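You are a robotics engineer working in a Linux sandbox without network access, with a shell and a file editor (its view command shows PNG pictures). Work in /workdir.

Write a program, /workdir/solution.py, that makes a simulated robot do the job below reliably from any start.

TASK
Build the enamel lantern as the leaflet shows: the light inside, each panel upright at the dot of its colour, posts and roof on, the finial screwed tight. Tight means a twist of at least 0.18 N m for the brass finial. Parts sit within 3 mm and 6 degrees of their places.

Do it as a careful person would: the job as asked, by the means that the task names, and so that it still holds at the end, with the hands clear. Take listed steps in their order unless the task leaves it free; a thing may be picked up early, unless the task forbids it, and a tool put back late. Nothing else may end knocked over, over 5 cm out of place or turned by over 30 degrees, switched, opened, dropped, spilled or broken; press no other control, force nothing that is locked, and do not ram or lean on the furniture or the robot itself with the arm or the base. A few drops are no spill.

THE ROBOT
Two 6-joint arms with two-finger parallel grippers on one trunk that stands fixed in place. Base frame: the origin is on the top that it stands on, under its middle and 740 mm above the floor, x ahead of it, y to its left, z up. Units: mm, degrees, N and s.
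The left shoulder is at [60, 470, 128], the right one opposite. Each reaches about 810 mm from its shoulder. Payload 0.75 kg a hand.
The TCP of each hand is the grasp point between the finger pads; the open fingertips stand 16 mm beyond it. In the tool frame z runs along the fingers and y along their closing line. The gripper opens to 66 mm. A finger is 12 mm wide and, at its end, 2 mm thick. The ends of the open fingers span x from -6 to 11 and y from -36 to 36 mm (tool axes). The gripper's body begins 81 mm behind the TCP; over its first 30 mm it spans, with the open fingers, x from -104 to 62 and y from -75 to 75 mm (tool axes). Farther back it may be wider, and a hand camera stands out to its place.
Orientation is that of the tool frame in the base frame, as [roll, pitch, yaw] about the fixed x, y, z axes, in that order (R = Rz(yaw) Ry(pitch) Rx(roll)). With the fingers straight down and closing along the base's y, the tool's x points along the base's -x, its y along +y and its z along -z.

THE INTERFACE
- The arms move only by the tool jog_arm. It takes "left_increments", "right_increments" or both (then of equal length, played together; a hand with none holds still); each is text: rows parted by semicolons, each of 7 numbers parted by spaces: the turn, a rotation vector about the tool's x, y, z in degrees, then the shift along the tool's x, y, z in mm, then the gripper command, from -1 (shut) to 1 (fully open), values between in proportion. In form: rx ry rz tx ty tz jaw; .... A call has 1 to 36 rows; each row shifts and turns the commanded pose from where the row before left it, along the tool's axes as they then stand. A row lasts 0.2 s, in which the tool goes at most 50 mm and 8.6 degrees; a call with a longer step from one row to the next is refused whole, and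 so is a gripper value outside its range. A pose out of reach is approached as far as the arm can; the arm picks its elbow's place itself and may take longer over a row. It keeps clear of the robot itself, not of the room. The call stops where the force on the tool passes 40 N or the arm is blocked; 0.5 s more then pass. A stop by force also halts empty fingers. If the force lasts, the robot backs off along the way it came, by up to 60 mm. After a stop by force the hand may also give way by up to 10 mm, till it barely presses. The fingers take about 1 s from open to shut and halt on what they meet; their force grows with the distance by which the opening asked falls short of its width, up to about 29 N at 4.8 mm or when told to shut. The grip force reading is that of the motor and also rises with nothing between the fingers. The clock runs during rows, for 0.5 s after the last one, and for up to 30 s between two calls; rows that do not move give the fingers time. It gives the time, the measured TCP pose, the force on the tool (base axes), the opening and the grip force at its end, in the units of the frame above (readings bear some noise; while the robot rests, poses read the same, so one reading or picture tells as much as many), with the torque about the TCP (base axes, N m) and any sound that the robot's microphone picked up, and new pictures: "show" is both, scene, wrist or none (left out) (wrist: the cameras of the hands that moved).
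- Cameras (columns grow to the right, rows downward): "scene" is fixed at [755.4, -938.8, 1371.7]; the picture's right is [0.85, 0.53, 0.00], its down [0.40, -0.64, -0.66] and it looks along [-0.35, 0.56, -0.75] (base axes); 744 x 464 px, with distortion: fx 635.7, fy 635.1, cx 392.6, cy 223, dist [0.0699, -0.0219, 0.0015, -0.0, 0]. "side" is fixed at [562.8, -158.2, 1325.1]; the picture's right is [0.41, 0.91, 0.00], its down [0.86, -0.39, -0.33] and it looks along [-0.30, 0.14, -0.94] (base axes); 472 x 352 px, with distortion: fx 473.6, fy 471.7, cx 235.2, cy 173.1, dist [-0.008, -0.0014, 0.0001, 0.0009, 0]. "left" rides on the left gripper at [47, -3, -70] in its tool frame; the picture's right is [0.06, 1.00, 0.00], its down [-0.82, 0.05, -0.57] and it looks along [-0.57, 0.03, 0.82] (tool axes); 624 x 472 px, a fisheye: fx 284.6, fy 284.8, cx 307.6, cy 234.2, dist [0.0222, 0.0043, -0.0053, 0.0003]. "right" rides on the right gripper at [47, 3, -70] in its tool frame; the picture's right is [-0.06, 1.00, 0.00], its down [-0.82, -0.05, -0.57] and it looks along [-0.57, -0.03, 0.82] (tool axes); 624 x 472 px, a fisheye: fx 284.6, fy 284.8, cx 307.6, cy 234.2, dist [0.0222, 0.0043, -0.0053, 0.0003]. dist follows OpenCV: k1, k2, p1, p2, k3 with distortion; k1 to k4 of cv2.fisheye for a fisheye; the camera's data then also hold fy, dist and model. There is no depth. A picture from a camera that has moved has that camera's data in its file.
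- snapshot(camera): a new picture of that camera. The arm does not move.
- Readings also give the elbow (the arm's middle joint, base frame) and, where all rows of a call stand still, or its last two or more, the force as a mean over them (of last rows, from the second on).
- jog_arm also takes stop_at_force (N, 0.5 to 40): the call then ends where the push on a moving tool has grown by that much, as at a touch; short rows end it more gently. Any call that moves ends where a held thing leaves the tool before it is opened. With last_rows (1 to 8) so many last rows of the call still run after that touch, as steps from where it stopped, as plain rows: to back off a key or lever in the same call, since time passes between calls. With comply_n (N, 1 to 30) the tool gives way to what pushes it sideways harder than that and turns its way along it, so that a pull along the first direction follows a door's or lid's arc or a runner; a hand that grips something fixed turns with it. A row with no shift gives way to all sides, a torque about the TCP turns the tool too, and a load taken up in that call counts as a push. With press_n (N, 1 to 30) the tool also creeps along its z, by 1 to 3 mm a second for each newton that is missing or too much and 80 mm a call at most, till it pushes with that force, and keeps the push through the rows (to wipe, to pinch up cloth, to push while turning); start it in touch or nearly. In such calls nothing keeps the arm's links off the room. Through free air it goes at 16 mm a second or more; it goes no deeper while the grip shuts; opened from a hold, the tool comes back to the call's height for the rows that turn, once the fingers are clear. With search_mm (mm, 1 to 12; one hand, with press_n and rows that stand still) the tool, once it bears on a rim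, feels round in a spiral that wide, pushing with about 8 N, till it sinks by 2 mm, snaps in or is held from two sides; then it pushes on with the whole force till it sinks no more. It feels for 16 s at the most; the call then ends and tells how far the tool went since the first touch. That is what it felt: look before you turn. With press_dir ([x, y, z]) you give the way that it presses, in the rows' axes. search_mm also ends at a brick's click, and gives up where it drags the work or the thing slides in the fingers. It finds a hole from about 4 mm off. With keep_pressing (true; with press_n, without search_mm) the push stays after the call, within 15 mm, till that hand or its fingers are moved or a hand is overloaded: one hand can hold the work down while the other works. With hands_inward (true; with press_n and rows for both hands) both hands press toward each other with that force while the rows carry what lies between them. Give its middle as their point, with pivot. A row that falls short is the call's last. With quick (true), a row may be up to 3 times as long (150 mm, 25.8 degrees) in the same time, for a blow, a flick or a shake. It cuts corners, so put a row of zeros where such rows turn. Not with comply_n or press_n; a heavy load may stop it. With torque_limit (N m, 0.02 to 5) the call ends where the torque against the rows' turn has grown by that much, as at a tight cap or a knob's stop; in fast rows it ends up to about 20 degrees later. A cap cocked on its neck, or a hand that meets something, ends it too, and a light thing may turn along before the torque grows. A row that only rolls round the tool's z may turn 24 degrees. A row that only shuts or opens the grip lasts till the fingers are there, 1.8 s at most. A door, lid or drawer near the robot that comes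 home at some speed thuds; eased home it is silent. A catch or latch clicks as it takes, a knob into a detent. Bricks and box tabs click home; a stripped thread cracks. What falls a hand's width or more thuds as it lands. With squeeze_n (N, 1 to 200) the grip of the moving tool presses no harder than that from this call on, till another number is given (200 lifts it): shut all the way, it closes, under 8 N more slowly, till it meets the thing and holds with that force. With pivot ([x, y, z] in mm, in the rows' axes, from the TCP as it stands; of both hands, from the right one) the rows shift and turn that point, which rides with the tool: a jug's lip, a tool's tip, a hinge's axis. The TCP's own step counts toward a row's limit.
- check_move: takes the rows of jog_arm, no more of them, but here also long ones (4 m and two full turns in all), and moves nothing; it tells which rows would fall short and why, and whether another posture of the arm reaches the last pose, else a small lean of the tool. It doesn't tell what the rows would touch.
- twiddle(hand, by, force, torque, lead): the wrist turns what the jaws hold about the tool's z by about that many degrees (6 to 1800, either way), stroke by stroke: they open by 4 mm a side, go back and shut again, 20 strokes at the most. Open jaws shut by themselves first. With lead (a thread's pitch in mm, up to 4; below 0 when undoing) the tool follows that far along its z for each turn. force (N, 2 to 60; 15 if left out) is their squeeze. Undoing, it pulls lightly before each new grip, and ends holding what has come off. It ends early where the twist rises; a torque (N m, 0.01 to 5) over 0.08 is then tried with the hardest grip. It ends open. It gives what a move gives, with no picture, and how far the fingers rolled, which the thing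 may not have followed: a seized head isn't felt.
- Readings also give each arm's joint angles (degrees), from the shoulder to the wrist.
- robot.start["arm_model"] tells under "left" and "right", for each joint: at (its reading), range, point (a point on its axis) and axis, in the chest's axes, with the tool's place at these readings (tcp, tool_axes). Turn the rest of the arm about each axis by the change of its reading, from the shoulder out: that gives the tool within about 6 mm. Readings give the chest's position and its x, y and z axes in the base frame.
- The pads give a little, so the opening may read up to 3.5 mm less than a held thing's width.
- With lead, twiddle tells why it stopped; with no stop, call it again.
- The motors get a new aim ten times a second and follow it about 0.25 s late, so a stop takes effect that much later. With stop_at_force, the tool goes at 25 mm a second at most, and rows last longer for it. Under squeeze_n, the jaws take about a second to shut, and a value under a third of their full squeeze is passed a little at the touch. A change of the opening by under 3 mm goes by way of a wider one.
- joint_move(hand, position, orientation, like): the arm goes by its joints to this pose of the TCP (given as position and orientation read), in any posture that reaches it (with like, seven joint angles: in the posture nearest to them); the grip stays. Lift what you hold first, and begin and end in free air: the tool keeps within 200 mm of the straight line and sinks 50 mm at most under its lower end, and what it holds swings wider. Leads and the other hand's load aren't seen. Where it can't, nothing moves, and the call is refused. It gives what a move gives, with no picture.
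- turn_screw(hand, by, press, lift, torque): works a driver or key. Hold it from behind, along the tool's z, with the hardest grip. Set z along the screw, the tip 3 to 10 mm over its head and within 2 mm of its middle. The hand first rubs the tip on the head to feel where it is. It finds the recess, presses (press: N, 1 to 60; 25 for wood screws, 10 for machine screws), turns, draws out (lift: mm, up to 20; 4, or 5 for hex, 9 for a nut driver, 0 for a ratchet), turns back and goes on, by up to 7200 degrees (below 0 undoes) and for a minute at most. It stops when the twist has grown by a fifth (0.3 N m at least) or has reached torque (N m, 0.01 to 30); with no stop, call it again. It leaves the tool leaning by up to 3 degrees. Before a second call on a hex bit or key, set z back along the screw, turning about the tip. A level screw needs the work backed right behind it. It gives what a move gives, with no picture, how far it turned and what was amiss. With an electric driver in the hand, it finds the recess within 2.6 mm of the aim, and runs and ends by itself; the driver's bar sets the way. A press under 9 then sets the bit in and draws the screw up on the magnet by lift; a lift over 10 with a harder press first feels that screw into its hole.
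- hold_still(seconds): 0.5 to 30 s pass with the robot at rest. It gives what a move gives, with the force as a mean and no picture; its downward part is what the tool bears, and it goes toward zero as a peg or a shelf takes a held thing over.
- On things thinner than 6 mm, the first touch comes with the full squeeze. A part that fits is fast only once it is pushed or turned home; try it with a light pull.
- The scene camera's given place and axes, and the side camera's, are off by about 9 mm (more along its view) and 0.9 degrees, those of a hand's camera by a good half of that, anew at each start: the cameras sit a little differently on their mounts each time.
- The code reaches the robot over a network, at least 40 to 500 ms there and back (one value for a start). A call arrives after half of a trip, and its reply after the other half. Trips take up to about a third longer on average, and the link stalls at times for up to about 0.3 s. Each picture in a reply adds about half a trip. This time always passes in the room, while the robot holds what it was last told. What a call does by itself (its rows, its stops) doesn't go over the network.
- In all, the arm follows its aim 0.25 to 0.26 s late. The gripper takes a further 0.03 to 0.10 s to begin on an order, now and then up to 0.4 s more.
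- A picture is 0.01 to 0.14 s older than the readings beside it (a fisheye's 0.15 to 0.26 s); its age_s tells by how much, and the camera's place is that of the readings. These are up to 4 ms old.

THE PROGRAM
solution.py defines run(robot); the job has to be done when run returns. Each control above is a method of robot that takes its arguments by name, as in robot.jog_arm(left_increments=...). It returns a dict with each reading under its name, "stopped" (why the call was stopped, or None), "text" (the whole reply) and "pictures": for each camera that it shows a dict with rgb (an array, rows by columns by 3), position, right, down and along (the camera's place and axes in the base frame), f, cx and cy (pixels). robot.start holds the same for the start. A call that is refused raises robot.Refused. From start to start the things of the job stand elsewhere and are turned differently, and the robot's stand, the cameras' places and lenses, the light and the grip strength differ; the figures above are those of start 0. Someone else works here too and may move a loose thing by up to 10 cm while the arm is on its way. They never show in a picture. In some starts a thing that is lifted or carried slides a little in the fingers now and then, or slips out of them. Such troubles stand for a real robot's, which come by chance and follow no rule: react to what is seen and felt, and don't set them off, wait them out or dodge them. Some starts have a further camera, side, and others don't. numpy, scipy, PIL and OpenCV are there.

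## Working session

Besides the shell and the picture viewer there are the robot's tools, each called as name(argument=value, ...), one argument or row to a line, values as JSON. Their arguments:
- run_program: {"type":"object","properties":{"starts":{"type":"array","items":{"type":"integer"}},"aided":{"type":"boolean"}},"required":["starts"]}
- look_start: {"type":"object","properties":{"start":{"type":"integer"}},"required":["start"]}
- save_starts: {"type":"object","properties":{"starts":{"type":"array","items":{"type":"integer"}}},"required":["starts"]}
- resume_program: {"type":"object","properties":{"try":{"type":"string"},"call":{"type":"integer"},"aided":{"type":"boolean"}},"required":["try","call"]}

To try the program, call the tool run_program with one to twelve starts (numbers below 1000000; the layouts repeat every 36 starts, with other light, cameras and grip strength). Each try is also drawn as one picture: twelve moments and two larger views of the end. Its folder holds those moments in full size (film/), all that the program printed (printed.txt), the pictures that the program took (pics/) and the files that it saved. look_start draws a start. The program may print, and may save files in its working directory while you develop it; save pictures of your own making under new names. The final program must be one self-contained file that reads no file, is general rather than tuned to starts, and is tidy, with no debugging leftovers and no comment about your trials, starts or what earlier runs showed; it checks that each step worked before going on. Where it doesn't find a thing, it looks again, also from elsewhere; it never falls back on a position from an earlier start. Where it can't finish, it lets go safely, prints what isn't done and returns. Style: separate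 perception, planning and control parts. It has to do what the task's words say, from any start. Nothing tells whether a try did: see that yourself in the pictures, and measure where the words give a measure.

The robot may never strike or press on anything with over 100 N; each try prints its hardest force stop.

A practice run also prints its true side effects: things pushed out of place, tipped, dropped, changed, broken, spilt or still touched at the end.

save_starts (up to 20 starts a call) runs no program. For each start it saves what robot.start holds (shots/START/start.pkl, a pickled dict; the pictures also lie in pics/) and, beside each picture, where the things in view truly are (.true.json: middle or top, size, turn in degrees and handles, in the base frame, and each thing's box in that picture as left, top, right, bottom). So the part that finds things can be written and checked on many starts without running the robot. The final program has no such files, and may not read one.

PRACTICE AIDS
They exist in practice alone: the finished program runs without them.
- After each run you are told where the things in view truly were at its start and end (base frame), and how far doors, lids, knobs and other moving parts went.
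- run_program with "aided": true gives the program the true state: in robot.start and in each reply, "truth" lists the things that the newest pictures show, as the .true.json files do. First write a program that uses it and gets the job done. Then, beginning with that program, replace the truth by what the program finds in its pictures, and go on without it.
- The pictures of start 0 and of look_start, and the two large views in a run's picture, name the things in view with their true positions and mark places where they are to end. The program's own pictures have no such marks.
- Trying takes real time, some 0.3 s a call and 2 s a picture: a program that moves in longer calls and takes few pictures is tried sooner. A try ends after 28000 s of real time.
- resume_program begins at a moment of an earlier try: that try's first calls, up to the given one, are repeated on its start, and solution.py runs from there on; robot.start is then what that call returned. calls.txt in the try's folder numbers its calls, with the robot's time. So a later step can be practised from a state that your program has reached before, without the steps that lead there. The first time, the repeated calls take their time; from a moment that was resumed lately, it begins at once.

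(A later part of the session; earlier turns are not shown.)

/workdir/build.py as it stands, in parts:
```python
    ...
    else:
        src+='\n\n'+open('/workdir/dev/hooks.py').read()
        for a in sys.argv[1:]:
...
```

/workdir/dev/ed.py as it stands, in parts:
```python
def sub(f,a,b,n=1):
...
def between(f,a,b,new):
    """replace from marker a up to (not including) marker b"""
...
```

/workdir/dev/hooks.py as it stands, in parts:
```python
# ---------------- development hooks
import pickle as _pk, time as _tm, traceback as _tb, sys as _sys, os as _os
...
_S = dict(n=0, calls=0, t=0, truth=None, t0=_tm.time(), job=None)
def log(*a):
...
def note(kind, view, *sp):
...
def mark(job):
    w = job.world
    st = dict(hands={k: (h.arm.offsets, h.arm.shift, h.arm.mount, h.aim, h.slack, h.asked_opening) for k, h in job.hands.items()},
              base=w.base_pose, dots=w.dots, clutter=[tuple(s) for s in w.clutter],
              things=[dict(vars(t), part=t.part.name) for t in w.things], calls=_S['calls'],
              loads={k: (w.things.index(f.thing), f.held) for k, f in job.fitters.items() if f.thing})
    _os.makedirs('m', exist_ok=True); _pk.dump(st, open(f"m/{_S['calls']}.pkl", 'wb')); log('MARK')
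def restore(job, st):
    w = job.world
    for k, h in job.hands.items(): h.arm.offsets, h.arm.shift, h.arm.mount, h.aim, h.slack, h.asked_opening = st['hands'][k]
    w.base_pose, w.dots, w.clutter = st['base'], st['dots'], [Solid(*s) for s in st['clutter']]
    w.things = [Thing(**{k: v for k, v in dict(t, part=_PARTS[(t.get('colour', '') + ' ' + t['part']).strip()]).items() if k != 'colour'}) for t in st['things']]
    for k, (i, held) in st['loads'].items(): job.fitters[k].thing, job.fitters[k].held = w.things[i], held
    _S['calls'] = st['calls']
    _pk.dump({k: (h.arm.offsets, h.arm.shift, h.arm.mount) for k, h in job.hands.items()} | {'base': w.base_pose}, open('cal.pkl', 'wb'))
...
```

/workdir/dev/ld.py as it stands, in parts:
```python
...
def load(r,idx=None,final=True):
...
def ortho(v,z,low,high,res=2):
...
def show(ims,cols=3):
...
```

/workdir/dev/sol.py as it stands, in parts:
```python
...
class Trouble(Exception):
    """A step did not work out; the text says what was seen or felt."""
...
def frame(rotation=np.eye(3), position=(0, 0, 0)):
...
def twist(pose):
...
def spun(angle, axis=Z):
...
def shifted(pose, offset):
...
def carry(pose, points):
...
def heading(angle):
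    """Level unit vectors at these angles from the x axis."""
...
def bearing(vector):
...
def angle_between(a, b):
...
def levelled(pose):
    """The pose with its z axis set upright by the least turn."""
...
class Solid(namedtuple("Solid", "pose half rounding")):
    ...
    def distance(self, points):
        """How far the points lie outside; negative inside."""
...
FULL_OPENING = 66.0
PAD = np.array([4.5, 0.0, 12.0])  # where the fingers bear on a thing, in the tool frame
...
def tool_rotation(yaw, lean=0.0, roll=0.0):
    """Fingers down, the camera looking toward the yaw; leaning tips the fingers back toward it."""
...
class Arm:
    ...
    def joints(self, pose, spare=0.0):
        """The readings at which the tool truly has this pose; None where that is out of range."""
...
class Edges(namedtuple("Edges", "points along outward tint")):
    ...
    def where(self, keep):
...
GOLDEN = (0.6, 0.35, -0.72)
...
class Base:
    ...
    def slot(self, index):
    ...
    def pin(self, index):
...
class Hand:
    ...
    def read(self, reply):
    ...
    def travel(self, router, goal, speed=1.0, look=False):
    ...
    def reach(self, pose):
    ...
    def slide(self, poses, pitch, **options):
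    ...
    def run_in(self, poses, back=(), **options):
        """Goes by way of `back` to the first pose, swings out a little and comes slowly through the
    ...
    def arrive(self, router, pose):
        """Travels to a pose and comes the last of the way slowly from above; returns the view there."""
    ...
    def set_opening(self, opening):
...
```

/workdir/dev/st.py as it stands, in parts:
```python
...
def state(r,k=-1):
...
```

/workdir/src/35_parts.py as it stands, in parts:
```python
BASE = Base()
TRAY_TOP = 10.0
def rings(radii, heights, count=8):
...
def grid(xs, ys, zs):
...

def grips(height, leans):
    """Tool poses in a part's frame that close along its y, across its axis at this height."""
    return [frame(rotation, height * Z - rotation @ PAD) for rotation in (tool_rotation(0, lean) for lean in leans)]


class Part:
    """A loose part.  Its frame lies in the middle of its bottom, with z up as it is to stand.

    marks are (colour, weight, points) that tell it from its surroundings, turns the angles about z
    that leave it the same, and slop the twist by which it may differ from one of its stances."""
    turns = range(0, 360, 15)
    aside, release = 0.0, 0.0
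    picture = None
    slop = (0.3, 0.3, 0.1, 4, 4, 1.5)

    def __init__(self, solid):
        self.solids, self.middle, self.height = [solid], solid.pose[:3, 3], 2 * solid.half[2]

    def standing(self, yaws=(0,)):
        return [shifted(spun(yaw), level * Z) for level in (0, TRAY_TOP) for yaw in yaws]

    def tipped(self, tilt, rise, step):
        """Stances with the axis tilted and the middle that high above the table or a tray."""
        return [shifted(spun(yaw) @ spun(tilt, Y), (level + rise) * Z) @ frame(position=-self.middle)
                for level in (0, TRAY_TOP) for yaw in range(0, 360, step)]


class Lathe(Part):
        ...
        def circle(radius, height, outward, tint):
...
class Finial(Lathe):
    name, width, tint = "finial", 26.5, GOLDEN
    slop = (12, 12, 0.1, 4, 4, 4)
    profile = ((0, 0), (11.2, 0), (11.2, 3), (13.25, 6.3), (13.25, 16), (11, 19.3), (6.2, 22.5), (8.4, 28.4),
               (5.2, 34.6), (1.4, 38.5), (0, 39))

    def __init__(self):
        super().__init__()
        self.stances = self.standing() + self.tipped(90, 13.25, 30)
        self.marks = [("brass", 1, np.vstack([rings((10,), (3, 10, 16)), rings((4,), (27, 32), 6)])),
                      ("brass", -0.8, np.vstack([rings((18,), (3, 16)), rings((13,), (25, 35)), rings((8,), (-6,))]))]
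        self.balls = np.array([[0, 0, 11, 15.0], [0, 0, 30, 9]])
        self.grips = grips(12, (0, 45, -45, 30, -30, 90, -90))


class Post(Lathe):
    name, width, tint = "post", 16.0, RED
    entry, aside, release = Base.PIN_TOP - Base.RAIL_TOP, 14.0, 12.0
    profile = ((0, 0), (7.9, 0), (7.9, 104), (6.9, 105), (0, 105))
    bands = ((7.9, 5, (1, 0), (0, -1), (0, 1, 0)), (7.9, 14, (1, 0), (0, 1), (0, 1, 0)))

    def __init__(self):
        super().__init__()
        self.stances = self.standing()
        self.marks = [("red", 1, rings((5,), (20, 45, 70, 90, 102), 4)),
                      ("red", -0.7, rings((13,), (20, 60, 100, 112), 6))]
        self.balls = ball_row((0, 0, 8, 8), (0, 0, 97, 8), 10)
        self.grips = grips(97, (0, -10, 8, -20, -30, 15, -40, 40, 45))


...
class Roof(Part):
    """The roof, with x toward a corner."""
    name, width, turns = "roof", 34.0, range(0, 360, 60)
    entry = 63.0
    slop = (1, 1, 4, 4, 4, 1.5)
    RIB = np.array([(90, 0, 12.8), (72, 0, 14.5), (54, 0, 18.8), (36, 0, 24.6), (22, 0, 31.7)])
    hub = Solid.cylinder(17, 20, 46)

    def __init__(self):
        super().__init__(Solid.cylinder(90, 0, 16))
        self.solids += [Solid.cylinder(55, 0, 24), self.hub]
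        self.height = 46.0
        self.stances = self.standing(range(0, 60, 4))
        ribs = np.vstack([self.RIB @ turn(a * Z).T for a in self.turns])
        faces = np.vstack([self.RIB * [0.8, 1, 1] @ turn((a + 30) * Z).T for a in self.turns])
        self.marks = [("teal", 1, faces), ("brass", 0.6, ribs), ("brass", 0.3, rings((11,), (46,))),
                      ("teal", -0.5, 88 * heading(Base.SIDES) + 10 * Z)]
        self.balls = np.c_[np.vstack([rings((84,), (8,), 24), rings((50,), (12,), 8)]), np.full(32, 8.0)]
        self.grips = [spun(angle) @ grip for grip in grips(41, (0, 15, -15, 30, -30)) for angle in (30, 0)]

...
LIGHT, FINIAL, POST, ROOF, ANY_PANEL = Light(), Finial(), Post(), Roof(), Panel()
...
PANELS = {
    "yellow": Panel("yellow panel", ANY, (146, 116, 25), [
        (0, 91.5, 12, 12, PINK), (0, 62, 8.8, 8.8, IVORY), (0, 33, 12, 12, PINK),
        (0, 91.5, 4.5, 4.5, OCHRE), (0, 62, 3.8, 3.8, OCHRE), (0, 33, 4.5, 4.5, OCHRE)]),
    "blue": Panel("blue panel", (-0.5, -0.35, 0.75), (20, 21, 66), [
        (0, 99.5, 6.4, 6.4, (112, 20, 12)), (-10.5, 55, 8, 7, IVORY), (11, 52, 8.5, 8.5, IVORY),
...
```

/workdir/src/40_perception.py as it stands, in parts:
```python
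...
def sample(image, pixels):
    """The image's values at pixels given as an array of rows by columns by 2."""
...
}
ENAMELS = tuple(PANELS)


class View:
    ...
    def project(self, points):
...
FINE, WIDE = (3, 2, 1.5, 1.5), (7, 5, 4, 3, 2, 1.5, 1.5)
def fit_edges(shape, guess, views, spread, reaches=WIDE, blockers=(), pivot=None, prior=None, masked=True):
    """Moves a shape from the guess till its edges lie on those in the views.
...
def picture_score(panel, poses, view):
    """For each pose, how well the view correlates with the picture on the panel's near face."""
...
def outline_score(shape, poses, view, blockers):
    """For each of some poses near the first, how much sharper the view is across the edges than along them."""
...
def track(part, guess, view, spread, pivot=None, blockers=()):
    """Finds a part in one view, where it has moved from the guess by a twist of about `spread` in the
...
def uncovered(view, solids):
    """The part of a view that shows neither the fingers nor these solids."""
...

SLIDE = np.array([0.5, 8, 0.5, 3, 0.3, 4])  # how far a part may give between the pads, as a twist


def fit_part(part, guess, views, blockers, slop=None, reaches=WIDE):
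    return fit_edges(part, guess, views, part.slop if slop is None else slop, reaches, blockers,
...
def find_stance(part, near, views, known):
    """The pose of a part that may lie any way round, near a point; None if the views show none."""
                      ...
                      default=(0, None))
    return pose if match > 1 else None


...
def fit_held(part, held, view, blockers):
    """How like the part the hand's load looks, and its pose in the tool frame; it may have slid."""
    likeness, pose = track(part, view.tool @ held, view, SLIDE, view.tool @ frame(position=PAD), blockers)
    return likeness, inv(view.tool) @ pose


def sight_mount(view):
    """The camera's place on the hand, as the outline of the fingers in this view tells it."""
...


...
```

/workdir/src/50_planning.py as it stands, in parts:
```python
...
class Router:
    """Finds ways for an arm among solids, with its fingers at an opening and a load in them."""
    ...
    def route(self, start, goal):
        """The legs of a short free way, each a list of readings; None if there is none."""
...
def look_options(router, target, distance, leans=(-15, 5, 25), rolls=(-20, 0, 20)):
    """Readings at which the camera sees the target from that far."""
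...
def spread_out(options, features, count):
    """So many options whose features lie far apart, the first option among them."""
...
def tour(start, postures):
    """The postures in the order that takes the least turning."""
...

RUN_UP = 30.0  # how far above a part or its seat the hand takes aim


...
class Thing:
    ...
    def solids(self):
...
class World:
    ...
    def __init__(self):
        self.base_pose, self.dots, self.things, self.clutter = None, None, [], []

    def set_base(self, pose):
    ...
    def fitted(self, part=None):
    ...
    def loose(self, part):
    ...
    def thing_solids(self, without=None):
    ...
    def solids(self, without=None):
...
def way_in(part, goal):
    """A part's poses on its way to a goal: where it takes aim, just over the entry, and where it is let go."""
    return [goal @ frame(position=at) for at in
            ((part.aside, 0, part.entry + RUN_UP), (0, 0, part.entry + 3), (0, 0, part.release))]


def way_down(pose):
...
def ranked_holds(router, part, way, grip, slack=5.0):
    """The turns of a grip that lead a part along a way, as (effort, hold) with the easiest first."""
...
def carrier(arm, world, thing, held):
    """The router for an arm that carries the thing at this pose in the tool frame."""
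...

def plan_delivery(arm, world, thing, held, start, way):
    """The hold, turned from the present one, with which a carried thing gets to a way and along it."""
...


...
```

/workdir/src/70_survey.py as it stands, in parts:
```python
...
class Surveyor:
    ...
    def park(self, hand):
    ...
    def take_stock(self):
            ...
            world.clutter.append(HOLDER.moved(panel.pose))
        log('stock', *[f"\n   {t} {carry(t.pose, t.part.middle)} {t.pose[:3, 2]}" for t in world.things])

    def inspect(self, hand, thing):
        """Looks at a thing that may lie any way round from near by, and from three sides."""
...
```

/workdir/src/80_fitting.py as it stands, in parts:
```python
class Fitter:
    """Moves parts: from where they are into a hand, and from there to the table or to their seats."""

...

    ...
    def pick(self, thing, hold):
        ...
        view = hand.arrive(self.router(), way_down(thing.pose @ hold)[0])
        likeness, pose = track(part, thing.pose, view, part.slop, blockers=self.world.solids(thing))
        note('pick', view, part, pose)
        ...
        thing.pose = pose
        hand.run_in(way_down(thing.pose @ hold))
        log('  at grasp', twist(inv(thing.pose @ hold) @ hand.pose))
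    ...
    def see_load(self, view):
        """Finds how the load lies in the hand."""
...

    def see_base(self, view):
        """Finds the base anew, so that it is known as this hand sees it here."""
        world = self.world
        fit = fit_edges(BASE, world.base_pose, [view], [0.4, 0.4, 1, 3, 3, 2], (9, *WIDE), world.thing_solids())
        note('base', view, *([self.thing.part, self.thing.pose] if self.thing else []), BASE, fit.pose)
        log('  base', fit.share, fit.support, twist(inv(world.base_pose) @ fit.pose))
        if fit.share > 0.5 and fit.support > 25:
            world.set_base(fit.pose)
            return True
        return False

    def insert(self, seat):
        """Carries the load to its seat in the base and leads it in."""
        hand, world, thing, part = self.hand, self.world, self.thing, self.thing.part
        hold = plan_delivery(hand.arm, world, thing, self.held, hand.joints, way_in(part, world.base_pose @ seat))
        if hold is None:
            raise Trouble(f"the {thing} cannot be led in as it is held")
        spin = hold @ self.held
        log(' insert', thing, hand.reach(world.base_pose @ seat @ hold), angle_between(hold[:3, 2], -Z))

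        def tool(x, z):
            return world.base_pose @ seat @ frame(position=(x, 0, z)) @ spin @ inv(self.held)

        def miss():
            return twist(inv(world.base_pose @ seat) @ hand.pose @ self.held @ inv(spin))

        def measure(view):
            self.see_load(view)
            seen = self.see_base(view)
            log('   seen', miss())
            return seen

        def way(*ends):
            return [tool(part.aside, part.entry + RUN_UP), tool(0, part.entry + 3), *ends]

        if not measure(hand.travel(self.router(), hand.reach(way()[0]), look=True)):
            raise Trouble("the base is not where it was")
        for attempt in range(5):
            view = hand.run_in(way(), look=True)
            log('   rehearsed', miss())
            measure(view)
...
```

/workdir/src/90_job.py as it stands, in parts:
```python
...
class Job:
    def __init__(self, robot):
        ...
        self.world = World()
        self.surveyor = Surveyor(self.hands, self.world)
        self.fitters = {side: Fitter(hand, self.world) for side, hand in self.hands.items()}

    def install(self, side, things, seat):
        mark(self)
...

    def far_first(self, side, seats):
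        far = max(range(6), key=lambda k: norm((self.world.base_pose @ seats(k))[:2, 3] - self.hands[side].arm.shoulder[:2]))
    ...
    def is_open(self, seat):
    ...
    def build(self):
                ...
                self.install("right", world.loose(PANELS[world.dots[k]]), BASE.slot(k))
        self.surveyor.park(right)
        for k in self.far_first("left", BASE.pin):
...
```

View /workdir/pics/m.png

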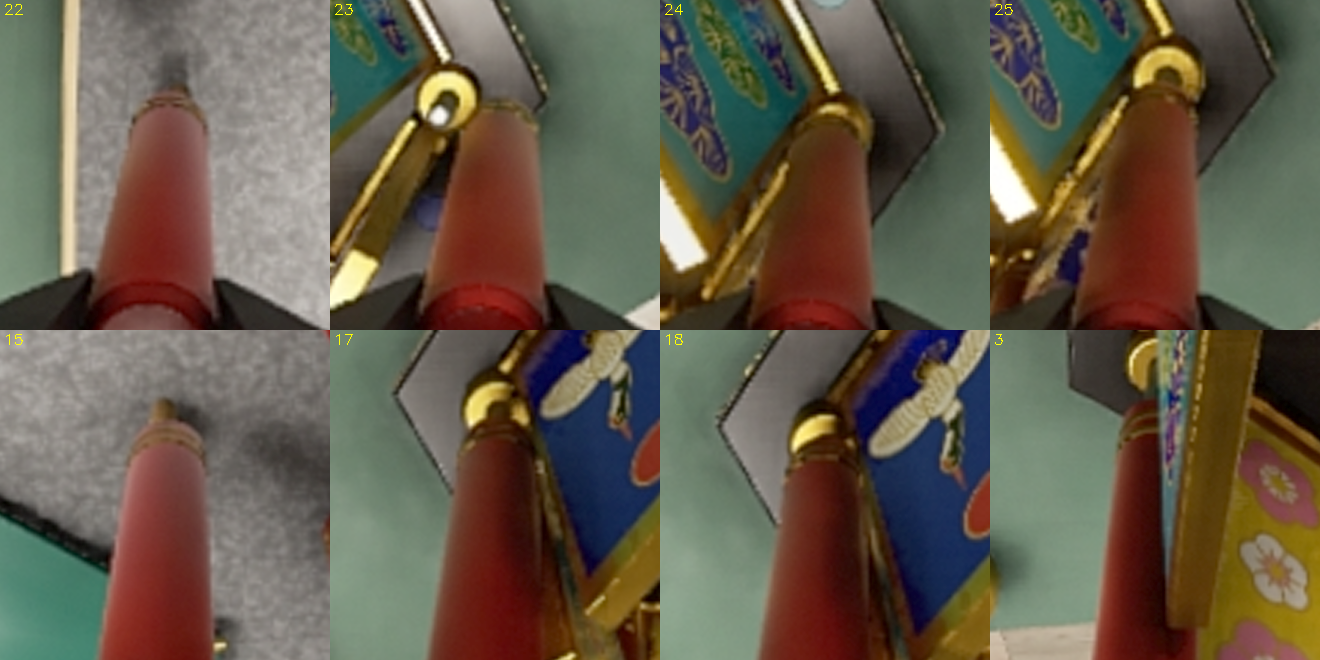

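```bash
cd /workdir && python3 - <<'E'
import sys;sys.path.insert(0,'dev')
from ed import *
f='src/35_parts.py'
sub(f,"""    slop = (0.3, 0.3, 0.1, 4, 4, 1.5)

    def __init__(self, solid):""","""    slop = (0.3, 0.3, 0.1, 4, 4, 1.5)
    give = (0.5, 8, 0.5, 3, 0.3, 4)

    def __init__(self, solid):""")
sub(f,"""    profile = ((0, 0), (7.9, 0), (7.9, 104)""","""    give = (0.25, 0.4, 0.2, 1, 0.2, 4)
    profile = ((0, 0), (7.9, 0), (7.9, 104)""")
sub(f,"grips(97, (0, -10, 8, -20, -30, 15, -40, 40, 45))","grips(97, (-25, -35, -15, -45, 0))")
sub(f,"    entry = 63.0\n","    SEAT = 127.7\n    entry = 53.0\n")
sub(f,"""    name, width, tint = "finial", 26.5, GOLDEN
""","""    name, width, tint = "finial", 26.5, GOLDEN
    entry = 13.3
""")
sub(f,"self.grips = grips(12, (0, 45, -45, 30, -30, 90, -90))","""self.grips = [frame(tool_rotation(0), 18.5 * Z)]
        self.spare_grips = grips(12, (0, 45, 55, 35, -30, -45))""")
f='src/40_perception.py'
sub(f,"""SLIDE = np.array([0.5, 8, 0.5, 3, 0.3, 4])  # how far a part may give between the pads, as a twist


""","")
sub(f,"view, SLIDE, view.tool","view, part.give, view.tool")
sub(f,"def sight_mount(view):",'''def lean_scores(panel, pose, view, blockers):
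    """For each of LEANS, how well the view shows the panel leaning by that much in its slot."""
    hinge = frame(position=panel.entry / 2 * Z)
    poses = np.array([pose @ hinge @ spun(lean, Y) @ inv(hinge) for lean in LEANS])
    return 0.5 * picture_score(panel, poses, view) + 1.5 * outline_score(panel, poses, view, blockers)


def sight_mount(view):''')
sub(f,"ENAMELS = tuple(PANELS)\n","ENAMELS = tuple(PANELS)\nLEANS = sorted(np.arange(-8, 8.1, 0.25), key=abs)\n")
f='src/50_planning.py'
sub(f,"(0, 0, part.entry + 3)","(0, 0, part.entry + HOVER)")
sub(f,"RUN_UP = 30.0  # how far above a part or its seat the hand takes aim\n","RUN_UP, HOVER = 30.0, 5.0  # how far above a part or its seat the hand takes aim, and checks its aim\n")
between(f,"def plan_delivery","# ------",'''def plan_delivery(arm, world, thing, held, start, way, spin):
    """The spin, this one if it will do, with which a carried thing gets to a way and along it."""
    placer, router = Router(arm, world.obstacles(thing), thing.part.width + 4), carrier(arm, world, thing, held)
    for slack in (2, -2):
        holds = [hold for _, hold in ranked_holds(placer, thing.part, way, spin @ inv(held), slack)]
        holds.sort(key=lambda hold: not np.allclose(hold @ held, spin))
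        for hold in holds[:4]:
            if router.route(start, arm.joints(way[0] @ hold, slack)):
                return hold @ held
    return None


# hold: the tool's pose in the part's frame; spin: the part's turn about its axis at the goal.
Transfer = namedtuple("Transfer", "effort side thing hold spin")


def plan_transfer(arm, world, thing, way, grips):
    """The easiest transfer with which an arm takes the thing along a way; None if there is none."""
    part, obstacles = thing.part, world.obstacles(thing)
    picker, placer = Router(arm, obstacles, part.width + 14), Router(arm, obstacles, part.width + 4)
    options = []
    for rank, grip in enumerate(grips):
        picks = ranked_holds(picker, part, way_down(thing.pose), grip)[:1]
        places = ranked_holds(placer, part, way, grip)[:3] if picks else []
        options += [(a + b + 0.25 * rank, pick, place) for a, pick in picks for b, place in places]
    for cost, pick, place in sorted(options, key=lambda option: option[0])[:8]:
        start, goal = arm.joints(way_down(thing.pose)[0] @ pick), arm.joints(way[0] @ place)
        if carrier(arm, world, thing, inv(pick)).route(start, goal):
            return Transfer(cost, arm.side, thing, pick, place @ inv(pick))
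    return None


def plan_straddle(arm, world, panel):
    """The effort and the hold with which open fingers come down on both faces of a standing panel."""
    router = Router(arm, world.obstacles(panel), STRADDLE)
    options = [(cost + 0.1 * rank, hold) for rank, grip in enumerate(grips(105, (0, 10, -10, 20, -20, 30, -30)))
               for roll in (0, 8, -8) for cost, hold in
               ranked_holds(router, panel.part, way_down(panel.pose), spun(90) @ grip @ tilt_at_pad(roll), 3)]
    return min(options, key=lambda option: option[0], default=(np.inf, None))


def tilt_at_pad(roll):
    return frame(position=PAD) @ spun(roll, X) @ frame(position=-PAD)


STRADDLE = 42.0


''')
f='src/80_fitting.py'
between(f,"    def see_base",None,'''    def see_base(self, view):
        """Finds the base anew, so that it is known as this hand sees it here."""
        world = self.world
        shape, seat, blockers = BASE, np.eye(4), world.thing_solids()
        for roof in world.fitted(ROOF):
            shape, seat, blockers = ROOF, roof.seat, self.thing.solids if self.thing else []
        fit = fit_edges(shape, world.base_pose @ seat, [view], [0.4, 0.4, 1, 3, 3, 2], (9, *WIDE), blockers)
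        note('base', view, *([self.thing.part, self.thing.pose] if self.thing else []), shape, fit.pose)
        log('  base', fit.share, fit.support, twist(inv(world.base_pose @ seat) @ fit.pose))
        if fit.share > 0.5 and fit.support > 25:
            world.set_base(fit.pose @ inv(seat))
            return True
        return False

    def preview(self, pose):
        """Looks at the base from this pose of the tool, before a load hides it."""
        if not self.see_base(self.hand.arrive(self.router(), pose)):
            raise Trouble("the base is not where it was")

    def straighten(self, panel, hold):
        """Brings a leaning panel upright between the fingers, which stop just short of gripping it."""
        hand = self.hand
        hand.asked_opening = STRADDLE
        self.preview(way_down(panel.pose @ hold)[0])
        hand.run_in(way_down(panel.pose @ hold))
        hand.set_opening(8.5 + 10 * abs(hold[2, 1]))
        hand.set_opening(24)
        hand.slide([shifted(hand.pose, RUN_UP * Z)], 5)

    def insert(self, seat, spin):
        """Carries the load to its seat in the base and leads it in."""
        hand, world, thing, part = self.hand, self.world, self.thing, self.thing.part
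        spin = plan_delivery(hand.arm, world, thing, self.held, hand.joints, way_in(part, world.base_pose @ seat), spin)
        if spin is None:
            raise Trouble(f"the {thing} cannot be led in as it is held")
        log(' insert', thing, hand.reach(world.base_pose @ seat @ spin @ inv(self.held)), angle_between(self.held[:3, 2], -Z))

        def tool(x, y, z):
            return world.base_pose @ seat @ frame(position=(x, y, z)) @ spin @ inv(self.held)

        def miss():
            return twist(inv(world.base_pose @ seat) @ hand.pose @ self.held @ inv(spin))

        def measure(view):
            self.see_load(view)
            seen = part is ROOF or self.see_base(view)
            log('   seen', miss())
            return seen

        def way(x, y):
            return [tool(part.aside, 0, part.entry + RUN_UP), tool(x, y, part.entry + HOVER)]

        if not measure(hand.travel(self.router(), hand.reach(way(0, 0)[0]), look=True)):
            raise Trouble("the base is not where it was")
        for x, y in PROBES:
            view = hand.run_in(way(x, y), look=True)
            log('   rehearsed', miss())
            measure(view)
            view = hand.run_in([*way(x, y), tool(x, y, part.entry - 8)], touching=True, look=True)
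            log('   tried', miss(), hand.reply[hand.side + '_force'])
            measure(view)
            if miss()[5] < part.entry - 3 or part is FINIAL:
                break
        else:
            raise Trouble(f"the {thing} does not go in")
        if part is FINIAL: return
        view = hand.slide([tool(x, y, part.release or -3)], 5, touching=True, look=True)
        log('   home', miss(), hand.reply[hand.side + '_force'])
        measure(view)
        hand.set_opening(part.width + 5)
        thing.seat, thing.pose, self.thing = seat @ spin, world.base_pose @ seat @ spin, None
        view = hand.slide([shifted(hand.pose, RUN_UP * Z)], 5, look=True)
        self.see_base(view)
        likeness, pose = track(part, thing.pose, view, [2, 2, 2, 1, 1, 4], thing.pose, world.thing_solids(thing))
        note('done', view, part, pose, BASE, world.base_pose)
        log('  RELEASED', likeness, twist(inv(thing.pose) @ pose))


PROBES = [(0, 0), (0, 0), *(r * heading(a)[:2] for r in (2, 4) for a in range(0, 360, 60))]


''')
sub(f,"        hand.run_in(way_down(thing.pose @ hold))","        hand.run_in(way_down(thing.pose @ hold))")
f='src/70_survey.py'
sub(f,"class Fitter:","class Fitter:") if False else None
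s=open('/workdir/'+f).read().rstrip()+'''

    def look_round(self, hand, target, distance, count, **angles):
        """Views of a point from so many sides."""
        router = Router(hand.arm, self.world.obstacles(), hand.asked_opening)
        options = look_options(router, target, distance, **angles)
        options.sort(key=lambda joints: abs(joints - hand.joints).max())
        postures = spread_out(options, [(hand.arm.pose(q) @ hand.arm.mount)[:3, 3] for q in options], count)
        return [hand.travel(router, joints, look=True) for joints in tour(hand.joints, postures)]


'''
open('/workdir/'+f,'w').write(s)
f='src/90_job.py'
between(f,"    def install","    def far_first",'''    def use(self, side):
        """The fitter of this side, with the other arm out of its way."""
        if self.busy not in (None, side):
            self.surveyor.park(self.hands[self.busy])
        self.busy = side
        return self.fitters[side]

    def install(self, side, things, seat):
        mark(self)
        fitter, world = self.use(side), self.world
        way = way_in(things[0].part, world.base_pose @ seat)
        plans = [plan_transfer(fitter.hand.arm, world, thing, way, thing.part.grips) for thing in things]
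        log('plans', [p and round(float(p.effort), 1) for p in plans])
        if not any(plans):
            raise Trouble(f"the {things[0]} cannot be brought to its place")
        plan = min(filter(None, plans), key=lambda plan: plan.effort)
        if plan.thing.part is ROOF:
            fitter.preview(way[1] @ plan.spin @ plan.hold)
        fitter.pick(plan.thing, plan.hold)
        fitter.insert(seat, plan.spin)

    def leaning(self):
        world, fitter = self.world, self.fitters[self.busy]
        panels = [thing for thing in world.fitted() if isinstance(thing.part, Panel)]
        fitter.hand.asked_opening = FULL_OPENING
        scores = 0
        for view in self.surveyor.look_round(fitter.hand, carry(world.base_pose, 90 * Z), 250, 3, leans=(-35, -20), rolls=(-10, 0, 10)):
            fitter.see_base(view)
            scores += np.array([lean_scores(p.part, p.pose, view, world.solids(p)) for p in panels])
        leans = np.array(LEANS)[scores.argmax(1)]
        log('leans', [(int(bearing(p.pose[:3, 3] - world.base_pose[:3, 3]) % 360), float(a * np.sign(p.seat[:3, 0] @ p.seat[:3, 3])), round(float(s), 2)) for p, a, s in zip(panels, leans, scores.max(1))])
        return [panel for panel, lean in zip(panels, leans) if abs(lean) > 1.4]

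    def set_upright(self):
        for _ in range(4):
            leaning = self.leaning()
            if not leaning:
                return
            for panel in leaning:
                plans = {side: plan_straddle(hand.arm, self.world, panel) for side, hand in self.hands.items()}
                side = min(plans, key=lambda side: plans[side][0] + 3 * (side != self.busy))
                self.use(side).straighten(panel, plans[side][1])
        raise Trouble("a panel does not stay upright")

''')
sub(f,"        self.surveyor = Surveyor","        self.busy = None\n        self.surveyor = Surveyor")
between(f,"        self.surveyor.park(right)","def run",'''        self.use("right")
        if not world.fitted(POST): self.set_upright()
        for k in self.far_first("left", BASE.pin):
            if self.is_open(BASE.pin(k)):
                self.install("left", world.loose(POST), BASE.pin(k))
        for roof in world.loose(ROOF):
            self.set_upright()
            self.install("left", [roof], frame(position=ROOF.SEAT * Z))
        for finial in world.loose(FINIAL):
            self.use("right")
            self.surveyor.inspect(right, finial)
            self.install("right", [finial], frame(position=(ROOF.SEAT + ROOF.height) * Z))
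        mark(self)


''')
sub('dev/hooks.py',"loads={k:","busy=job.busy, loads={k:")
sub('dev/hooks.py',"    _S['calls'] = st['calls']","    _S['calls'] = st['calls']; job.busy = st.get('busy')")
E
python3 build.py dev "RESUME='013_start6:109'" && cd dev && cat > t45.py <<'E'
from st import *
w,A=state('013_start6',109)
for p in w.fitted():
    if isinstance(p.part,Panel): print([round(plan_straddle(a,w,p)[0],1) for a in A.values()],end=' ')
for k in range(6):
    t=time.time();pl=[plan_transfer(A['left'],w,th,way_in(POST,w.base_pose@BASE.pin(k)),POST.grips) for th in w.loose(POST)]
    print(k,[p and (round(float(p.effort),1),round(angle_between(p.hold[:3,2],-Z))) for p in pl],round(time.time()-t,1))
print(plan_transfer(A['left'],w,w.loose(ROOF)[0],way_in(ROOF,w.base_pose@frame(position=ROOF.SEAT*Z)),ROOF.grips))
print(plan_transfer(A['right'],w,w.loose(FINIAL)[0],way_in(FINIAL,w.base_pose@frame(position=174*Z)),FINIAL.grips))
for a in A.values(): print(len(look_options(Router(a,w.obstacles(),66),carry(w.base_pose,90*Z),250,leans=(-35,-20),rolls=(-10,0,10))))
E
python3 t45.py
```

```text
1706 linesTraceback (most recent call last):
  File "<stdin>", line 38, in <module>
  File "/workdir/dev/ed.py", line 6, in between
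    f='/workdir/'+f;s=open(f).read();i=s.index(a);j=s.index(b,i+1) if b else len(s);open(f,'w').write(s[:i]+new+s[j:])
                                                    ~~~~~~~^^^^^^^
ValueError: substring not found
Traceback (most recent call last):
  File "/workdir/dev/t45.py", line 4, in <module>
    if isinstance(p.part,Panel): print([round(plan_straddle(a,w,p)[0],1) for a in A.values()],end=' ')
                                              ^^^^^^^^^^^^^
NameError: name 'plan_straddle' is not defined
```

```bash
cd /tmp/bash_jobs.*/ && d=$(ls -t | head -3); for x in $d; do ls $x; done; grep -l "def plan_straddle" */* 2>/dev/null | head
```

```text
pid
stderr
stdout
waiter
```

```bash
cd /workdir && python3 - <<'E'
import sys;sys.path.insert(0,'dev')
from ed import *
f='src/50_planning.py'
between(f,"def plan_delivery",None,'''def plan_delivery(arm, world, thing, held, start, way, spin):
    """The spin, this one if it will do, with which a carried thing gets to a way and along it."""
    placer, router = Router(arm, world.obstacles(thing), thing.part.width + 4), carrier(arm, world, thing, held)
    for slack in (2, -2):
        holds = [hold for _, hold in ranked_holds(placer, thing.part, way, spin @ inv(held), slack)]
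        holds.sort(key=lambda hold: not np.allclose(hold @ held, spin))
        for hold in holds[:4]:
            if router.route(start, arm.joints(way[0] @ hold, slack)):
                return hold @ held
    return None


# hold: the tool's pose in the part's frame; spin: the part's turn about its axis at the goal.
Transfer = namedtuple("Transfer", "effort side thing hold spin")


def plan_transfer(arm, world, thing, way, grips):
    """The easiest transfer with which an arm takes the thing along a way; None if there is none."""
    part, obstacles = thing.part, world.obstacles(thing)
    picker, placer = Router(arm, obstacles, part.width + 14), Router(arm, obstacles, part.width + 4)
    options = []
    for rank, grip in enumerate(grips):
        picks = ranked_holds(picker, part, way_down(thing.pose), grip)[:1]
        places = ranked_holds(placer, part, way, grip)[:3] if picks else []
        options += [(a + b + 0.25 * rank, pick, place) for a, pick in picks for b, place in places]
    for cost, pick, place in sorted(options, key=lambda option: option[0])[:8]:
        start, goal = arm.joints(way_down(thing.pose)[0] @ pick), arm.joints(way[0] @ place)
        if carrier(arm, world, thing, inv(pick)).route(start, goal):
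            return Transfer(cost, arm.side, thing, pick, place @ inv(pick))
    return None


def plan_straddle(arm, world, panel):
    """The effort and the hold with which open fingers come down on both faces of a standing panel."""
    router = Router(arm, world.obstacles(panel), STRADDLE)
    options = [(cost + 0.02 * abs(lean) + 0.1 * abs(roll), hold)
               for lean, roll in itertools.product(range(-30, 31, 10), (0, 8, -8))
               for cost, hold in ranked_holds(router, panel.part, way_down(panel.pose), grip(105, lean, roll, 90), 3)]
    return min(options, key=lambda option: option[0], default=(np.inf, None))


''')
sub(f,"RUN_UP, HOVER =","STRADDLE = 42.0  # the opening that takes in a panel however it leans\nRUN_UP, HOVER =")
sub(f,"way, grips):","way, choices):");sub(f,"for rank, grip in enumerate(grips):","for rank, choice in enumerate(choices):")
sub(f,"way_down(thing.pose), grip)[:1]","way_down(thing.pose), choice)[:1]");sub(f,"part, way, grip)[:3]","part, way, choice)[:3]")
between('src/35_parts.py',"def grips(","class Part",'''def grip(height, lean, roll=0, yaw=0):
    """The tool's pose in a part's frame with the pads across its axis at this height."""
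    rotation = tool_rotation(yaw, lean, roll)
    return frame(rotation, height * Z - rotation @ PAD)


def grips(height, leans):
    return [grip(height, lean) for lean in leans]


''')
sub('src/35_parts.py',"[spun(angle) @ grip for grip in grips(41, (0, 15, -15, 30, -30)) for angle in (30, 0)]","[grip(41, lean, yaw=yaw) for lean in (0, 15, -15, 30, -30) for yaw in (30, 0)]")
f='src/80_fitting.py'
between(f,"    def see_base",None,'''    def see_base(self, view):
        """Finds the base anew, so that it is known as this hand sees it here."""
        world = self.world
        shape, seat, blockers = BASE, np.eye(4), world.thing_solids()
        for roof in world.fitted(ROOF):
            shape, seat, blockers = ROOF, roof.seat, self.thing.solids if self.thing else []
        fit = fit_edges(shape, world.base_pose @ seat, [view], [0.4, 0.4, 1, 3, 3, 2], (9, *WIDE), blockers)
        note('base', view, *([self.thing.part, self.thing.pose] if self.thing else []), shape, fit.pose)
        log('  base', fit.share, fit.support, twist(inv(world.base_pose @ seat) @ fit.pose))
        if fit.share > 0.5 and fit.support > 25:
            world.set_base(fit.pose @ inv(seat))
            return True
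        return False

    def preview(self, pose):
        """Looks at the base from this pose of the tool."""
        if not self.see_base(self.hand.arrive(self.router(), pose)):
            raise Trouble("the base is not where it was")

    def straighten(self, panel, hold):
        """Brings a leaning panel upright between the fingers, which stop just short of gripping it."""
        hand = self.hand
        hand.asked_opening = STRADDLE
        self.preview(way_down(panel.pose @ hold)[0])
        hand.run_in(way_down(panel.pose @ hold))
        hand.set_opening(8.5 + 10 * abs(hold[2, 1]))
        hand.set_opening(24)
        hand.slide([shifted(hand.pose, RUN_UP * Z)], 5)

    def insert(self, seat, spin):
        """Carries the load to its seat in the base and leads it in."""
        hand, world, thing, part = self.hand, self.world, self.thing, self.thing.part
        spin = plan_delivery(hand.arm, world, thing, self.held, hand.joints, way_in(part, world.base_pose @ seat), spin)
        if spin is None:
            raise Trouble(f"the {thing} cannot be led in as it is held")
        log(' insert', thing, hand.reach(world.base_pose @ seat @ spin @ inv(self.held)), angle_between(self.held[:3, 2], -Z))

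        def tool(x, y, z):
            return world.base_pose @ seat @ frame(position=(x, y, z)) @ spin @ inv(self.held)

        def miss():
            return twist(inv(world.base_pose @ seat) @ hand.pose @ self.held @ inv(spin))

        def measure(view):
            self.see_load(view)
            seen = part is ROOF or self.see_base(view)
            log('   seen', miss())
            return seen

        def way(x, y):
            return [tool(part.aside, 0, part.entry + RUN_UP), tool(x, y, part.entry + HOVER)]

        if not measure(hand.travel(self.router(), hand.reach(way(0, 0)[0]), look=True)):
            raise Trouble("the base is not where it was")
        for x, y in PROBES:
            view = hand.run_in(way(x, y), look=True)
            log('   rehearsed', miss())
            measure(view)
            view = hand.run_in([*way(x, y), tool(x, y, part.entry - 8)], touching=True, look=True)
            log('   tried', miss(), hand.reply[hand.side + '_force'])
            measure(view)
            if miss()[5] < part.entry - 3 or part is FINIAL:
                break
        else:
            raise Trouble(f"the {thing} does not go in")
        if part is FINIAL: return
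        view = hand.slide([tool(x, y, part.release or -3)], 5, touching=True, look=True)
        log('   home', miss(), hand.reply[hand.side + '_force'])
        measure(view)
        hand.set_opening(part.width + 5)
        thing.seat, thing.pose, self.thing = seat @ spin, world.base_pose @ seat @ spin, None
        view = hand.slide([shifted(hand.pose, RUN_UP * Z)], 5, look=True)
        self.see_base(view)
        likeness, pose = track(part, thing.pose, view, [2, 2, 2, 1, 1, 4], thing.pose, world.thing_solids(thing))
        note('done', view, part, pose, BASE, world.base_pose)
        log('  RELEASED', likeness, twist(inv(thing.pose) @ pose))


PROBES = [(0, 0), (0, 0), *(r * heading(a)[:2] for r in (2, 4) for a in range(0, 360, 60))]


''')
f='src/70_survey.py'
s=open('/workdir/'+f).read().rstrip()+'''

    def look_round(self, hand, target, distance, count, **angles):
        """Views of a point from so many sides."""
        router = Router(hand.arm, self.world.obstacles(), hand.asked_opening)
        options = look_options(router, target, distance, **angles)
        options.sort(key=lambda joints: abs(joints - hand.joints).max())
        postures = spread_out(options, [(hand.arm.pose(q) @ hand.arm.mount)[:3, 3] for q in options], count)
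        return [hand.travel(router, joints, look=True) for joints in tour(hand.joints, postures)]


'''
open('/workdir/'+f,'w').write(s)
f='src/90_job.py'
between(f,"    def install","    def far_first",'''    def use(self, side):
        """The fitter of this side, with the other arm out of its way."""
        if self.busy not in (None, side):
            self.surveyor.park(self.hands[self.busy])
        self.busy = side
        return self.fitters[side]

    def install(self, side, things, seat):
        fitter, world = self.use(side), self.world
        mark(self)
        way = way_in(things[0].part, world.base_pose @ seat)
        plans = [plan_transfer(fitter.hand.arm, world, thing, way, thing.part.grips) for thing in things]
        log('plans', [p and round(float(p.effort), 1) for p in plans])
        if not any(plans):
            raise Trouble(f"the {things[0]} cannot be brought to its place")
        plan = min(filter(None, plans), key=lambda plan: plan.effort)
        if plan.thing.part is ROOF:
            fitter.preview(way[1] @ plan.spin @ plan.hold)
        fitter.pick(plan.thing, plan.hold)
        fitter.insert(seat, plan.spin)

    def leaning(self):
        world, fitter = self.world, self.fitters[self.busy]
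        panels = [thing for thing in world.fitted() if isinstance(thing.part, Panel)]
        fitter.hand.asked_opening = FULL_OPENING
        scores = 0
        for view in self.surveyor.look_round(fitter.hand, carry(world.base_pose, 90 * Z), 250, 3, leans=(-35, -20), rolls=(-10, 0, 10)):
            fitter.see_base(view)
            scores += np.array([lean_scores(p.part, p.pose, view, world.solids(p)) for p in panels])
        leans = np.array(LEANS)[scores.argmax(1)]
        log('leans', [(int(bearing(p.pose[:3, 3] - world.base_pose[:3, 3]) % 360), float(a * np.sign(p.seat[:3, 0] @ p.seat[:3, 3])), round(float(s), 2)) for p, a, s in zip(panels, leans, scores.max(1))])
        return [panel for panel, lean in zip(panels, leans) if abs(lean) > 1.4]

    def set_upright(self):
        mark(self)
        for _ in range(4):
            leaning = self.leaning()
            if not leaning:
                return
            for panel in leaning:
                plans = {side: plan_straddle(hand.arm, self.world, panel) for side, hand in self.hands.items()}
                side = min(plans, key=lambda side: plans[side][0] + 3 * (side != self.busy))
                self.use(side).straighten(panel, plans[side][1])
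        raise Trouble("a panel does not stay upright")

''')
sub(f,"        self.surveyor = Surveyor","        self.busy = None\n        self.surveyor = Surveyor")
between(f,"        self.surveyor.park(right)","def run",'''        if not world.fitted(POST):
            self.use(self.busy or "right")
            self.set_upright()
        for k in self.far_first("left", BASE.pin):
            if self.is_open(BASE.pin(k)):
                self.install("left", world.loose(POST), BASE.pin(k))
        for roof in world.loose(ROOF):
            self.set_upright()
            self.install("left", [roof], frame(position=ROOF.SEAT * Z))
        for finial in world.loose(FINIAL):
            self.use("right")
            self.surveyor.inspect(right, finial)
            self.install("right", [finial], frame(position=(ROOF.SEAT + ROOF.height) * Z))
        mark(self)


''')
sub('dev/hooks.py',"loads={k:","busy=job.busy, loads={k:")
sub('dev/hooks.py',"    _S['calls'] = st['calls']","    _S['calls'] = st['calls']; job.busy = st.get('busy')")
E
python3 build.py dev "RESUME='013_start6:109'" && cd dev && python3 t45.py
```

```text
1798 lines
[np.float64(1.8), np.float64(1.6)] [np.float64(1.7), np.float64(1.6)] [np.float64(1.7), np.float64(1.8)] [np.float64(4.0), np.float64(1.6)] [np.float64(1.7), np.float64(1.8)] [np.float64(1.5), np.float64(1.6)] 0 [(2.0, 25), (2.1, 25), (2.3, 25), (2.4, 25), (2.1, 25), (2.1, 25)] 4.1
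1 [(2.1, 25), (2.2, 25), (2.3, 25), (2.5, 25), (2.2, 25), (2.1, 25)] 3.7
2 [(2.1, 25), (2.1, 25), (2.3, 25), (2.5, 35), (2.1, 25), (2.1, 25)] 3.8
3 [(2.1, 25), (2.2, 25), (2.3, 35), (2.5, 35), (2.1, 25), (2.1, 25)] 4.0
4 [(2.8, 35), (2.9, 35), (2.9, 35), (3.0, 35), (2.9, 35), (2.8, 35)] 12.5
5 [(2.1, 25), (2.2, 25), (2.3, 35), (2.5, 35), (2.2, 25), (2.1, 25)] 4.0
Transfer(effort=np.float64(1.555538611465003), side='left', thing=Thing(part=<sol.Roof object at 0x7fdf03d37770>, pose=array([[  0.87,  -0.5 ,  -0.  , 223.16],
       [  0.5 ,   0.87,  -0.  , 253.14],
       [  0.  ,  -0.  ,   1.  ,  11.88],
       [  0.  ,   0.  ,   0.  ,   1.  ]]), seat=None), hold=array([[ 0.  ,  1.  ,  0.  , -0.  ],
       [ 0.97, -0.  ,  0.26, -7.45],
       [ 0.26,  0.  , -0.97, 51.43],
       [ 0.  ,  0.  ,  0.  ,  1.  ]]), spin=array([[-0.5 , -0.87,  0.  , -0.  ],
       [ 0.87, -0.5 ,  0.  ,  0.  ],
       [-0.  , -0.  ,  1.  , -0.  ],
       [ 0.  ,  0.  ,  0.  ,  1.  ]]))
None
25
26
```

```bash
cd /workdir/dev && cat > t46.py <<'E'
from st import *
w,A=state('013_start6',109)
f=w.loose(FINIAL)[0];print(f.pose)
f.pose=levelled(f.pose);f.pose[2,3]=0
for a in A.values():
  r=Router(a,w.obstacles(f),40)
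  print(len(ranked_holds(r,FINIAL,way_down(f.pose),FINIAL.grips[0])),len(ranked_holds(r,FINIAL,way_in(FINIAL,w.base_pose@frame(position=174*Z)),FINIAL.grips[0])))
  print([a.joints(p@spun(k)@FINIAL.grips[0]) for p in way_in(FINIAL,w.base_pose@frame(position=174*Z)) for k in (120,)])
E
python3 t46.py; grep -h "inspect" ../runs/*/log.txt | head -20
```

```text
[[  -0.41    0.72   -0.56  336.54]
 [  -0.49   -0.69   -0.54 -121.05]
 [  -0.77    0.05    0.64   16.1 ]
 [   0.      0.      0.      1.  ]]
17 0
[array([  70.53,   37.72,   31.19,    2.04,  112.6 , -101.03]), array([  70.52,   34.45,   42.02,    2.04,  105.04, -101.02]), array([  70.52,   33.22,   47.72,    2.05,  100.57, -101.01])]
0 22
[array([  70.39,   27.99,   48.65,   -1.15,  104.4 , -122.07]), array([  70.4 ,   26.69,   55.66,   -1.15,   98.69, -122.09]), array([  70.41,   26.22,   59.94,   -1.15,   94.88, -122.09])]
[30 t141 v28] inspect light [ 291.75 -365.58   18.53] [ 0. -0.  1.]
[30 t134 v28] inspect light [ 256.26 -349.57   19.14] [-0.01 -1.   -0.02]
[30 t134 v28] inspect light [ 248.41 -260.62   29.07] [-0.01  0.    1.  ]
[30 t113 v28] inspect light [ 327.69 -329.87   24.31] [ 0.24 -0.2   0.95]
[30 t124 v28] inspect light [ 291.95 -366.3    19.02] [-0.01  0.01  1.  ]
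[30 t115 v28] inspect light [ 247.71 -260.85   29.22] [0.01 0.01 1.  ]
```

```bash
cd /workdir && python3 - <<'E'
import sys;sys.path.insert(0,'dev')
from ed import *
f='src/50_planning.py'
between(f,"# hold: the tool's pose","def plan_straddle",'''# hold: the tool's pose in the part's frame; spin: the part's turn about its axis at the goal.
Transfer = namedtuple("Transfer", "side thing hold spin")


def plan_transfer(arms, world, things, way, choices):
    """The easiest transfer of one of these like things along a way, by one of these grips, with the
    first arm that can do it; None if none can."""
    part = things[0].part
    for arm in arms:
        options, places = [], {}
        for thing, (rank, choice) in itertools.product(things, enumerate(choices)):
            obstacles = world.obstacles(thing)
            picks = ranked_holds(Router(arm, obstacles, part.width + 14), part, way_down(thing.pose), choice)[:2]
            if picks and rank not in places:
                places[rank] = ranked_holds(Router(arm, obstacles, part.width + 4), part, way, choice)[:3]
            options += [(a + b + 0.25 * rank, thing, pick, place) for a, pick in picks for b, place in places[rank]]
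        for _, thing, pick, place in sorted(options, key=lambda option: option[0])[:12]:
            start, goal = arm.joints(way_down(thing.pose)[0] @ pick), arm.joints(way[0] @ place)
            if carrier(arm, world, thing, inv(pick)).route(start, goal):
                return Transfer(arm.side, thing, pick, place @ inv(pick))
    return None


def plan_staging(arms, world, thing, way):
    """For a thing that cannot be taken along a way from where it is: the transfer that stands it on
    a spot from which it can, and that spot; None if there is none."""
    part, obstacles = thing.part, world.obstacles(thing)
    routers = [Router(arm, obstacles, part.width + 14) for arm in arms]
    takers = [(router, choice) for router in routers for choice in part.grips if ranked_holds(router, part, way, choice)]
    spots = [spot for spot in world.spots if min(solid.distance(spot + 20 * Z) for solid in obstacles[1:]) > 45]
    for spot in sorted(spots, key=lambda spot: norm(spot - thing.pose[:3, 3])):
        down = way_down(frame(position=spot + TRAY_TOP * Z))[:1] + [frame(position=spot)]
        if any(len(ranked_holds(router, part, down, choice, 8)) > 4 for router, choice in takers):
            transfer = plan_transfer(arms, world, [thing], down, part.spare_grips)
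            if transfer:
                return transfer, down
    return None


''')
sub(f,"self.base_pose, self.dots, self.things, self.clutter = None, None, [], []","self.base_pose, self.dots = None, None\n        self.things, self.clutter, self.spots = [], [], []  # spots: where a thing can be set down")
f='src/35_parts.py'
sub(f,"grips(12, (0, 45, 55, 35, -30, -45))","grips(12, (0, 25, 42, -45, -52, -58))")
sub(f,"    picture = None\n","    picture, spare_grips = None, ()\n")
f='src/40_perception.py'
sub(f,"    return pose if match > 1 else None\n","""    if match < 1:
        return None
    middle = frame(position=part.middle)
    return levelled(pose @ middle) @ inv(middle) if angle_between(pose[:3, 2], Z) < 7 else pose


def plain_spots(views, known):
    \"\"\"Points on the table round which the views show one even surface.\"\"\"
    spots = grid(range(60, 331, 30), range(-390, 391, 30), [0])
    discs = spots[:, None] + rings((8, 16, 24), (TRAY_TOP / 2,), 16)
    unevenness = []
    for view in views:
        pixels = view.project(discs)
        seen = np.log(sample(cv2.GaussianBlur(view.rgb, (0, 0), 1.5), pixels) + 20)
        shown = sample(uncovered(view, known), pixels).min(1) > 0.5
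        unevenness.append(np.where(shown, np.ptp(seen, axis=1).max(1), np.inf))
    return spots[np.sort(unevenness, axis=0)[1] < 0.22]
""")
f='src/70_survey.py'
sub(f,"        log('stock',","        world.spots = plain_spots(sum(self.overviews.values(), []), world.solids())\n        log('stock',")
f='src/80_fitting.py'
sub(f,"track(part, thing.pose, view, part.slop, blockers","track(part, thing.pose, view, np.minimum(part.slop, (2, 2, 5, 4, 4, 2)), blockers")
sub(f,"    def insert(self",'''    def set_down(self, way, spin):
        """Stands the load at the end of a way, or on the tray if there is one."""
        hand, thing = self.hand, self.thing
        spin = plan_delivery(hand.arm, self.world, thing, self.held, hand.joints, way, spin)
        if spin is None:
            raise Trouble(f"the {thing} cannot be set down as it is held")
        self.see_load(hand.arrive(self.router(), way[0] @ spin @ inv(self.held)))
        for level in (TRAY_TOP, 0):
            hand.slide([shifted(way[-1], (level - 5) * Z) @ spin @ inv(self.held)], 2.5, touching=True)
            pose = hand.pose @ self.held
            log('  set down', level, pose[:3, 3])
            if pose[2, 3] > level - 2:
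                break
        hand.set_opening(thing.part.width + 14)
        thing.pose, self.thing = levelled(pose), None
        hand.slide([shifted(hand.pose, RUN_UP * Z)], 5)

    def insert(self''')
f='src/90_job.py'
between(f,"    def install","    def leaning",'''    def install(self, things, seat):
        mark(self)
        world, part = self.world, things[0].part
        way = way_in(part, world.base_pose @ seat)
        arms = sorted((hand.arm for hand in self.hands.values()), key=lambda arm: norm(arm.shoulder - things[0].pose[:3, 3]))
        plan = plan_transfer(arms, world, things, way, part.grips)
        if plan is None:
            staging = plan_staging(arms, world, things[0], way)
            if staging is None:
                raise Trouble(f"the {things[0]} cannot be brought to its place")
            plan, down = staging
            log('staging', plan.side, down[-1][:3, 3], angle_between(plan.hold[:3, 2], -Z))
            self.use(plan.side).pick(plan.thing, plan.hold)
            self.use(plan.side).set_down(down, plan.spin)
            return self.install(things, seat)
        fitter = self.use(plan.side)
        if part is ROOF:
            fitter.preview(way[1] @ plan.spin @ plan.hold)
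        fitter.pick(plan.thing, plan.hold)
        fitter.insert(seat, plan.spin)

''')
s=open('/workdir/'+f).read().replace('install("right", ','install(').replace('install("left", ','install(');open('/workdir/'+f,'w').write(s)
sub('dev/hooks.py',"busy=job.busy,","busy=job.busy, spots=w.spots,")
sub('dev/hooks.py',"job.busy = st.get('busy')","job.busy = st.get('busy'); w.spots = st.get('spots', np.load('/workdir/dev/spots.npy'))")
sub('dev/st.py',"    A={}","    A={};w.spots=st.get('spots',np.load('/workdir/dev/spots.npy'))")
E
python3 build.py && cd dev && cat > t47.py <<'E'
from st import *
ims=[]
np.save('spots.npy',np.zeros(1))
for r in ('013_start6','013_start0','013_start4','012_start16'):
    V,b=load(r,range(0,26))
    w,A=state(r,0)
    ov=[V[i] for i in (*range(8,14),*range(20,26))]
    sp=plain_spots(ov,w.solids())
    if r=='013_start6': np.save('spots.npy',sp)
    im=np.hstack([ortho(V[22],5,(0,0),(380,440),1.4),ortho(V[10],5,(0,-440),(380,0),1.4)]).copy()
    for p in sp: cv2.circle(im,(int((440-p[1])/1.4),int((380-p[0])/1.4)),4,(255,0,255),-1)
    ims.append(im)
show(ims,2)
E
python3 t47.py
```

```text
1858 linesTraceback (most recent call last):
  File "/workdir/dev/t47.py", line 6, in <module>
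    w,A=state(r,0)
        ~~~~~^^^^^
  File "/workdir/dev/st.py", line 5, in state
    st=pickle.load(open(fs[k] if k<20 else f'{rundir(r)}/m/{k}.pkl','rb'))
                        ~~^^^
IndexError: list index out of range
```

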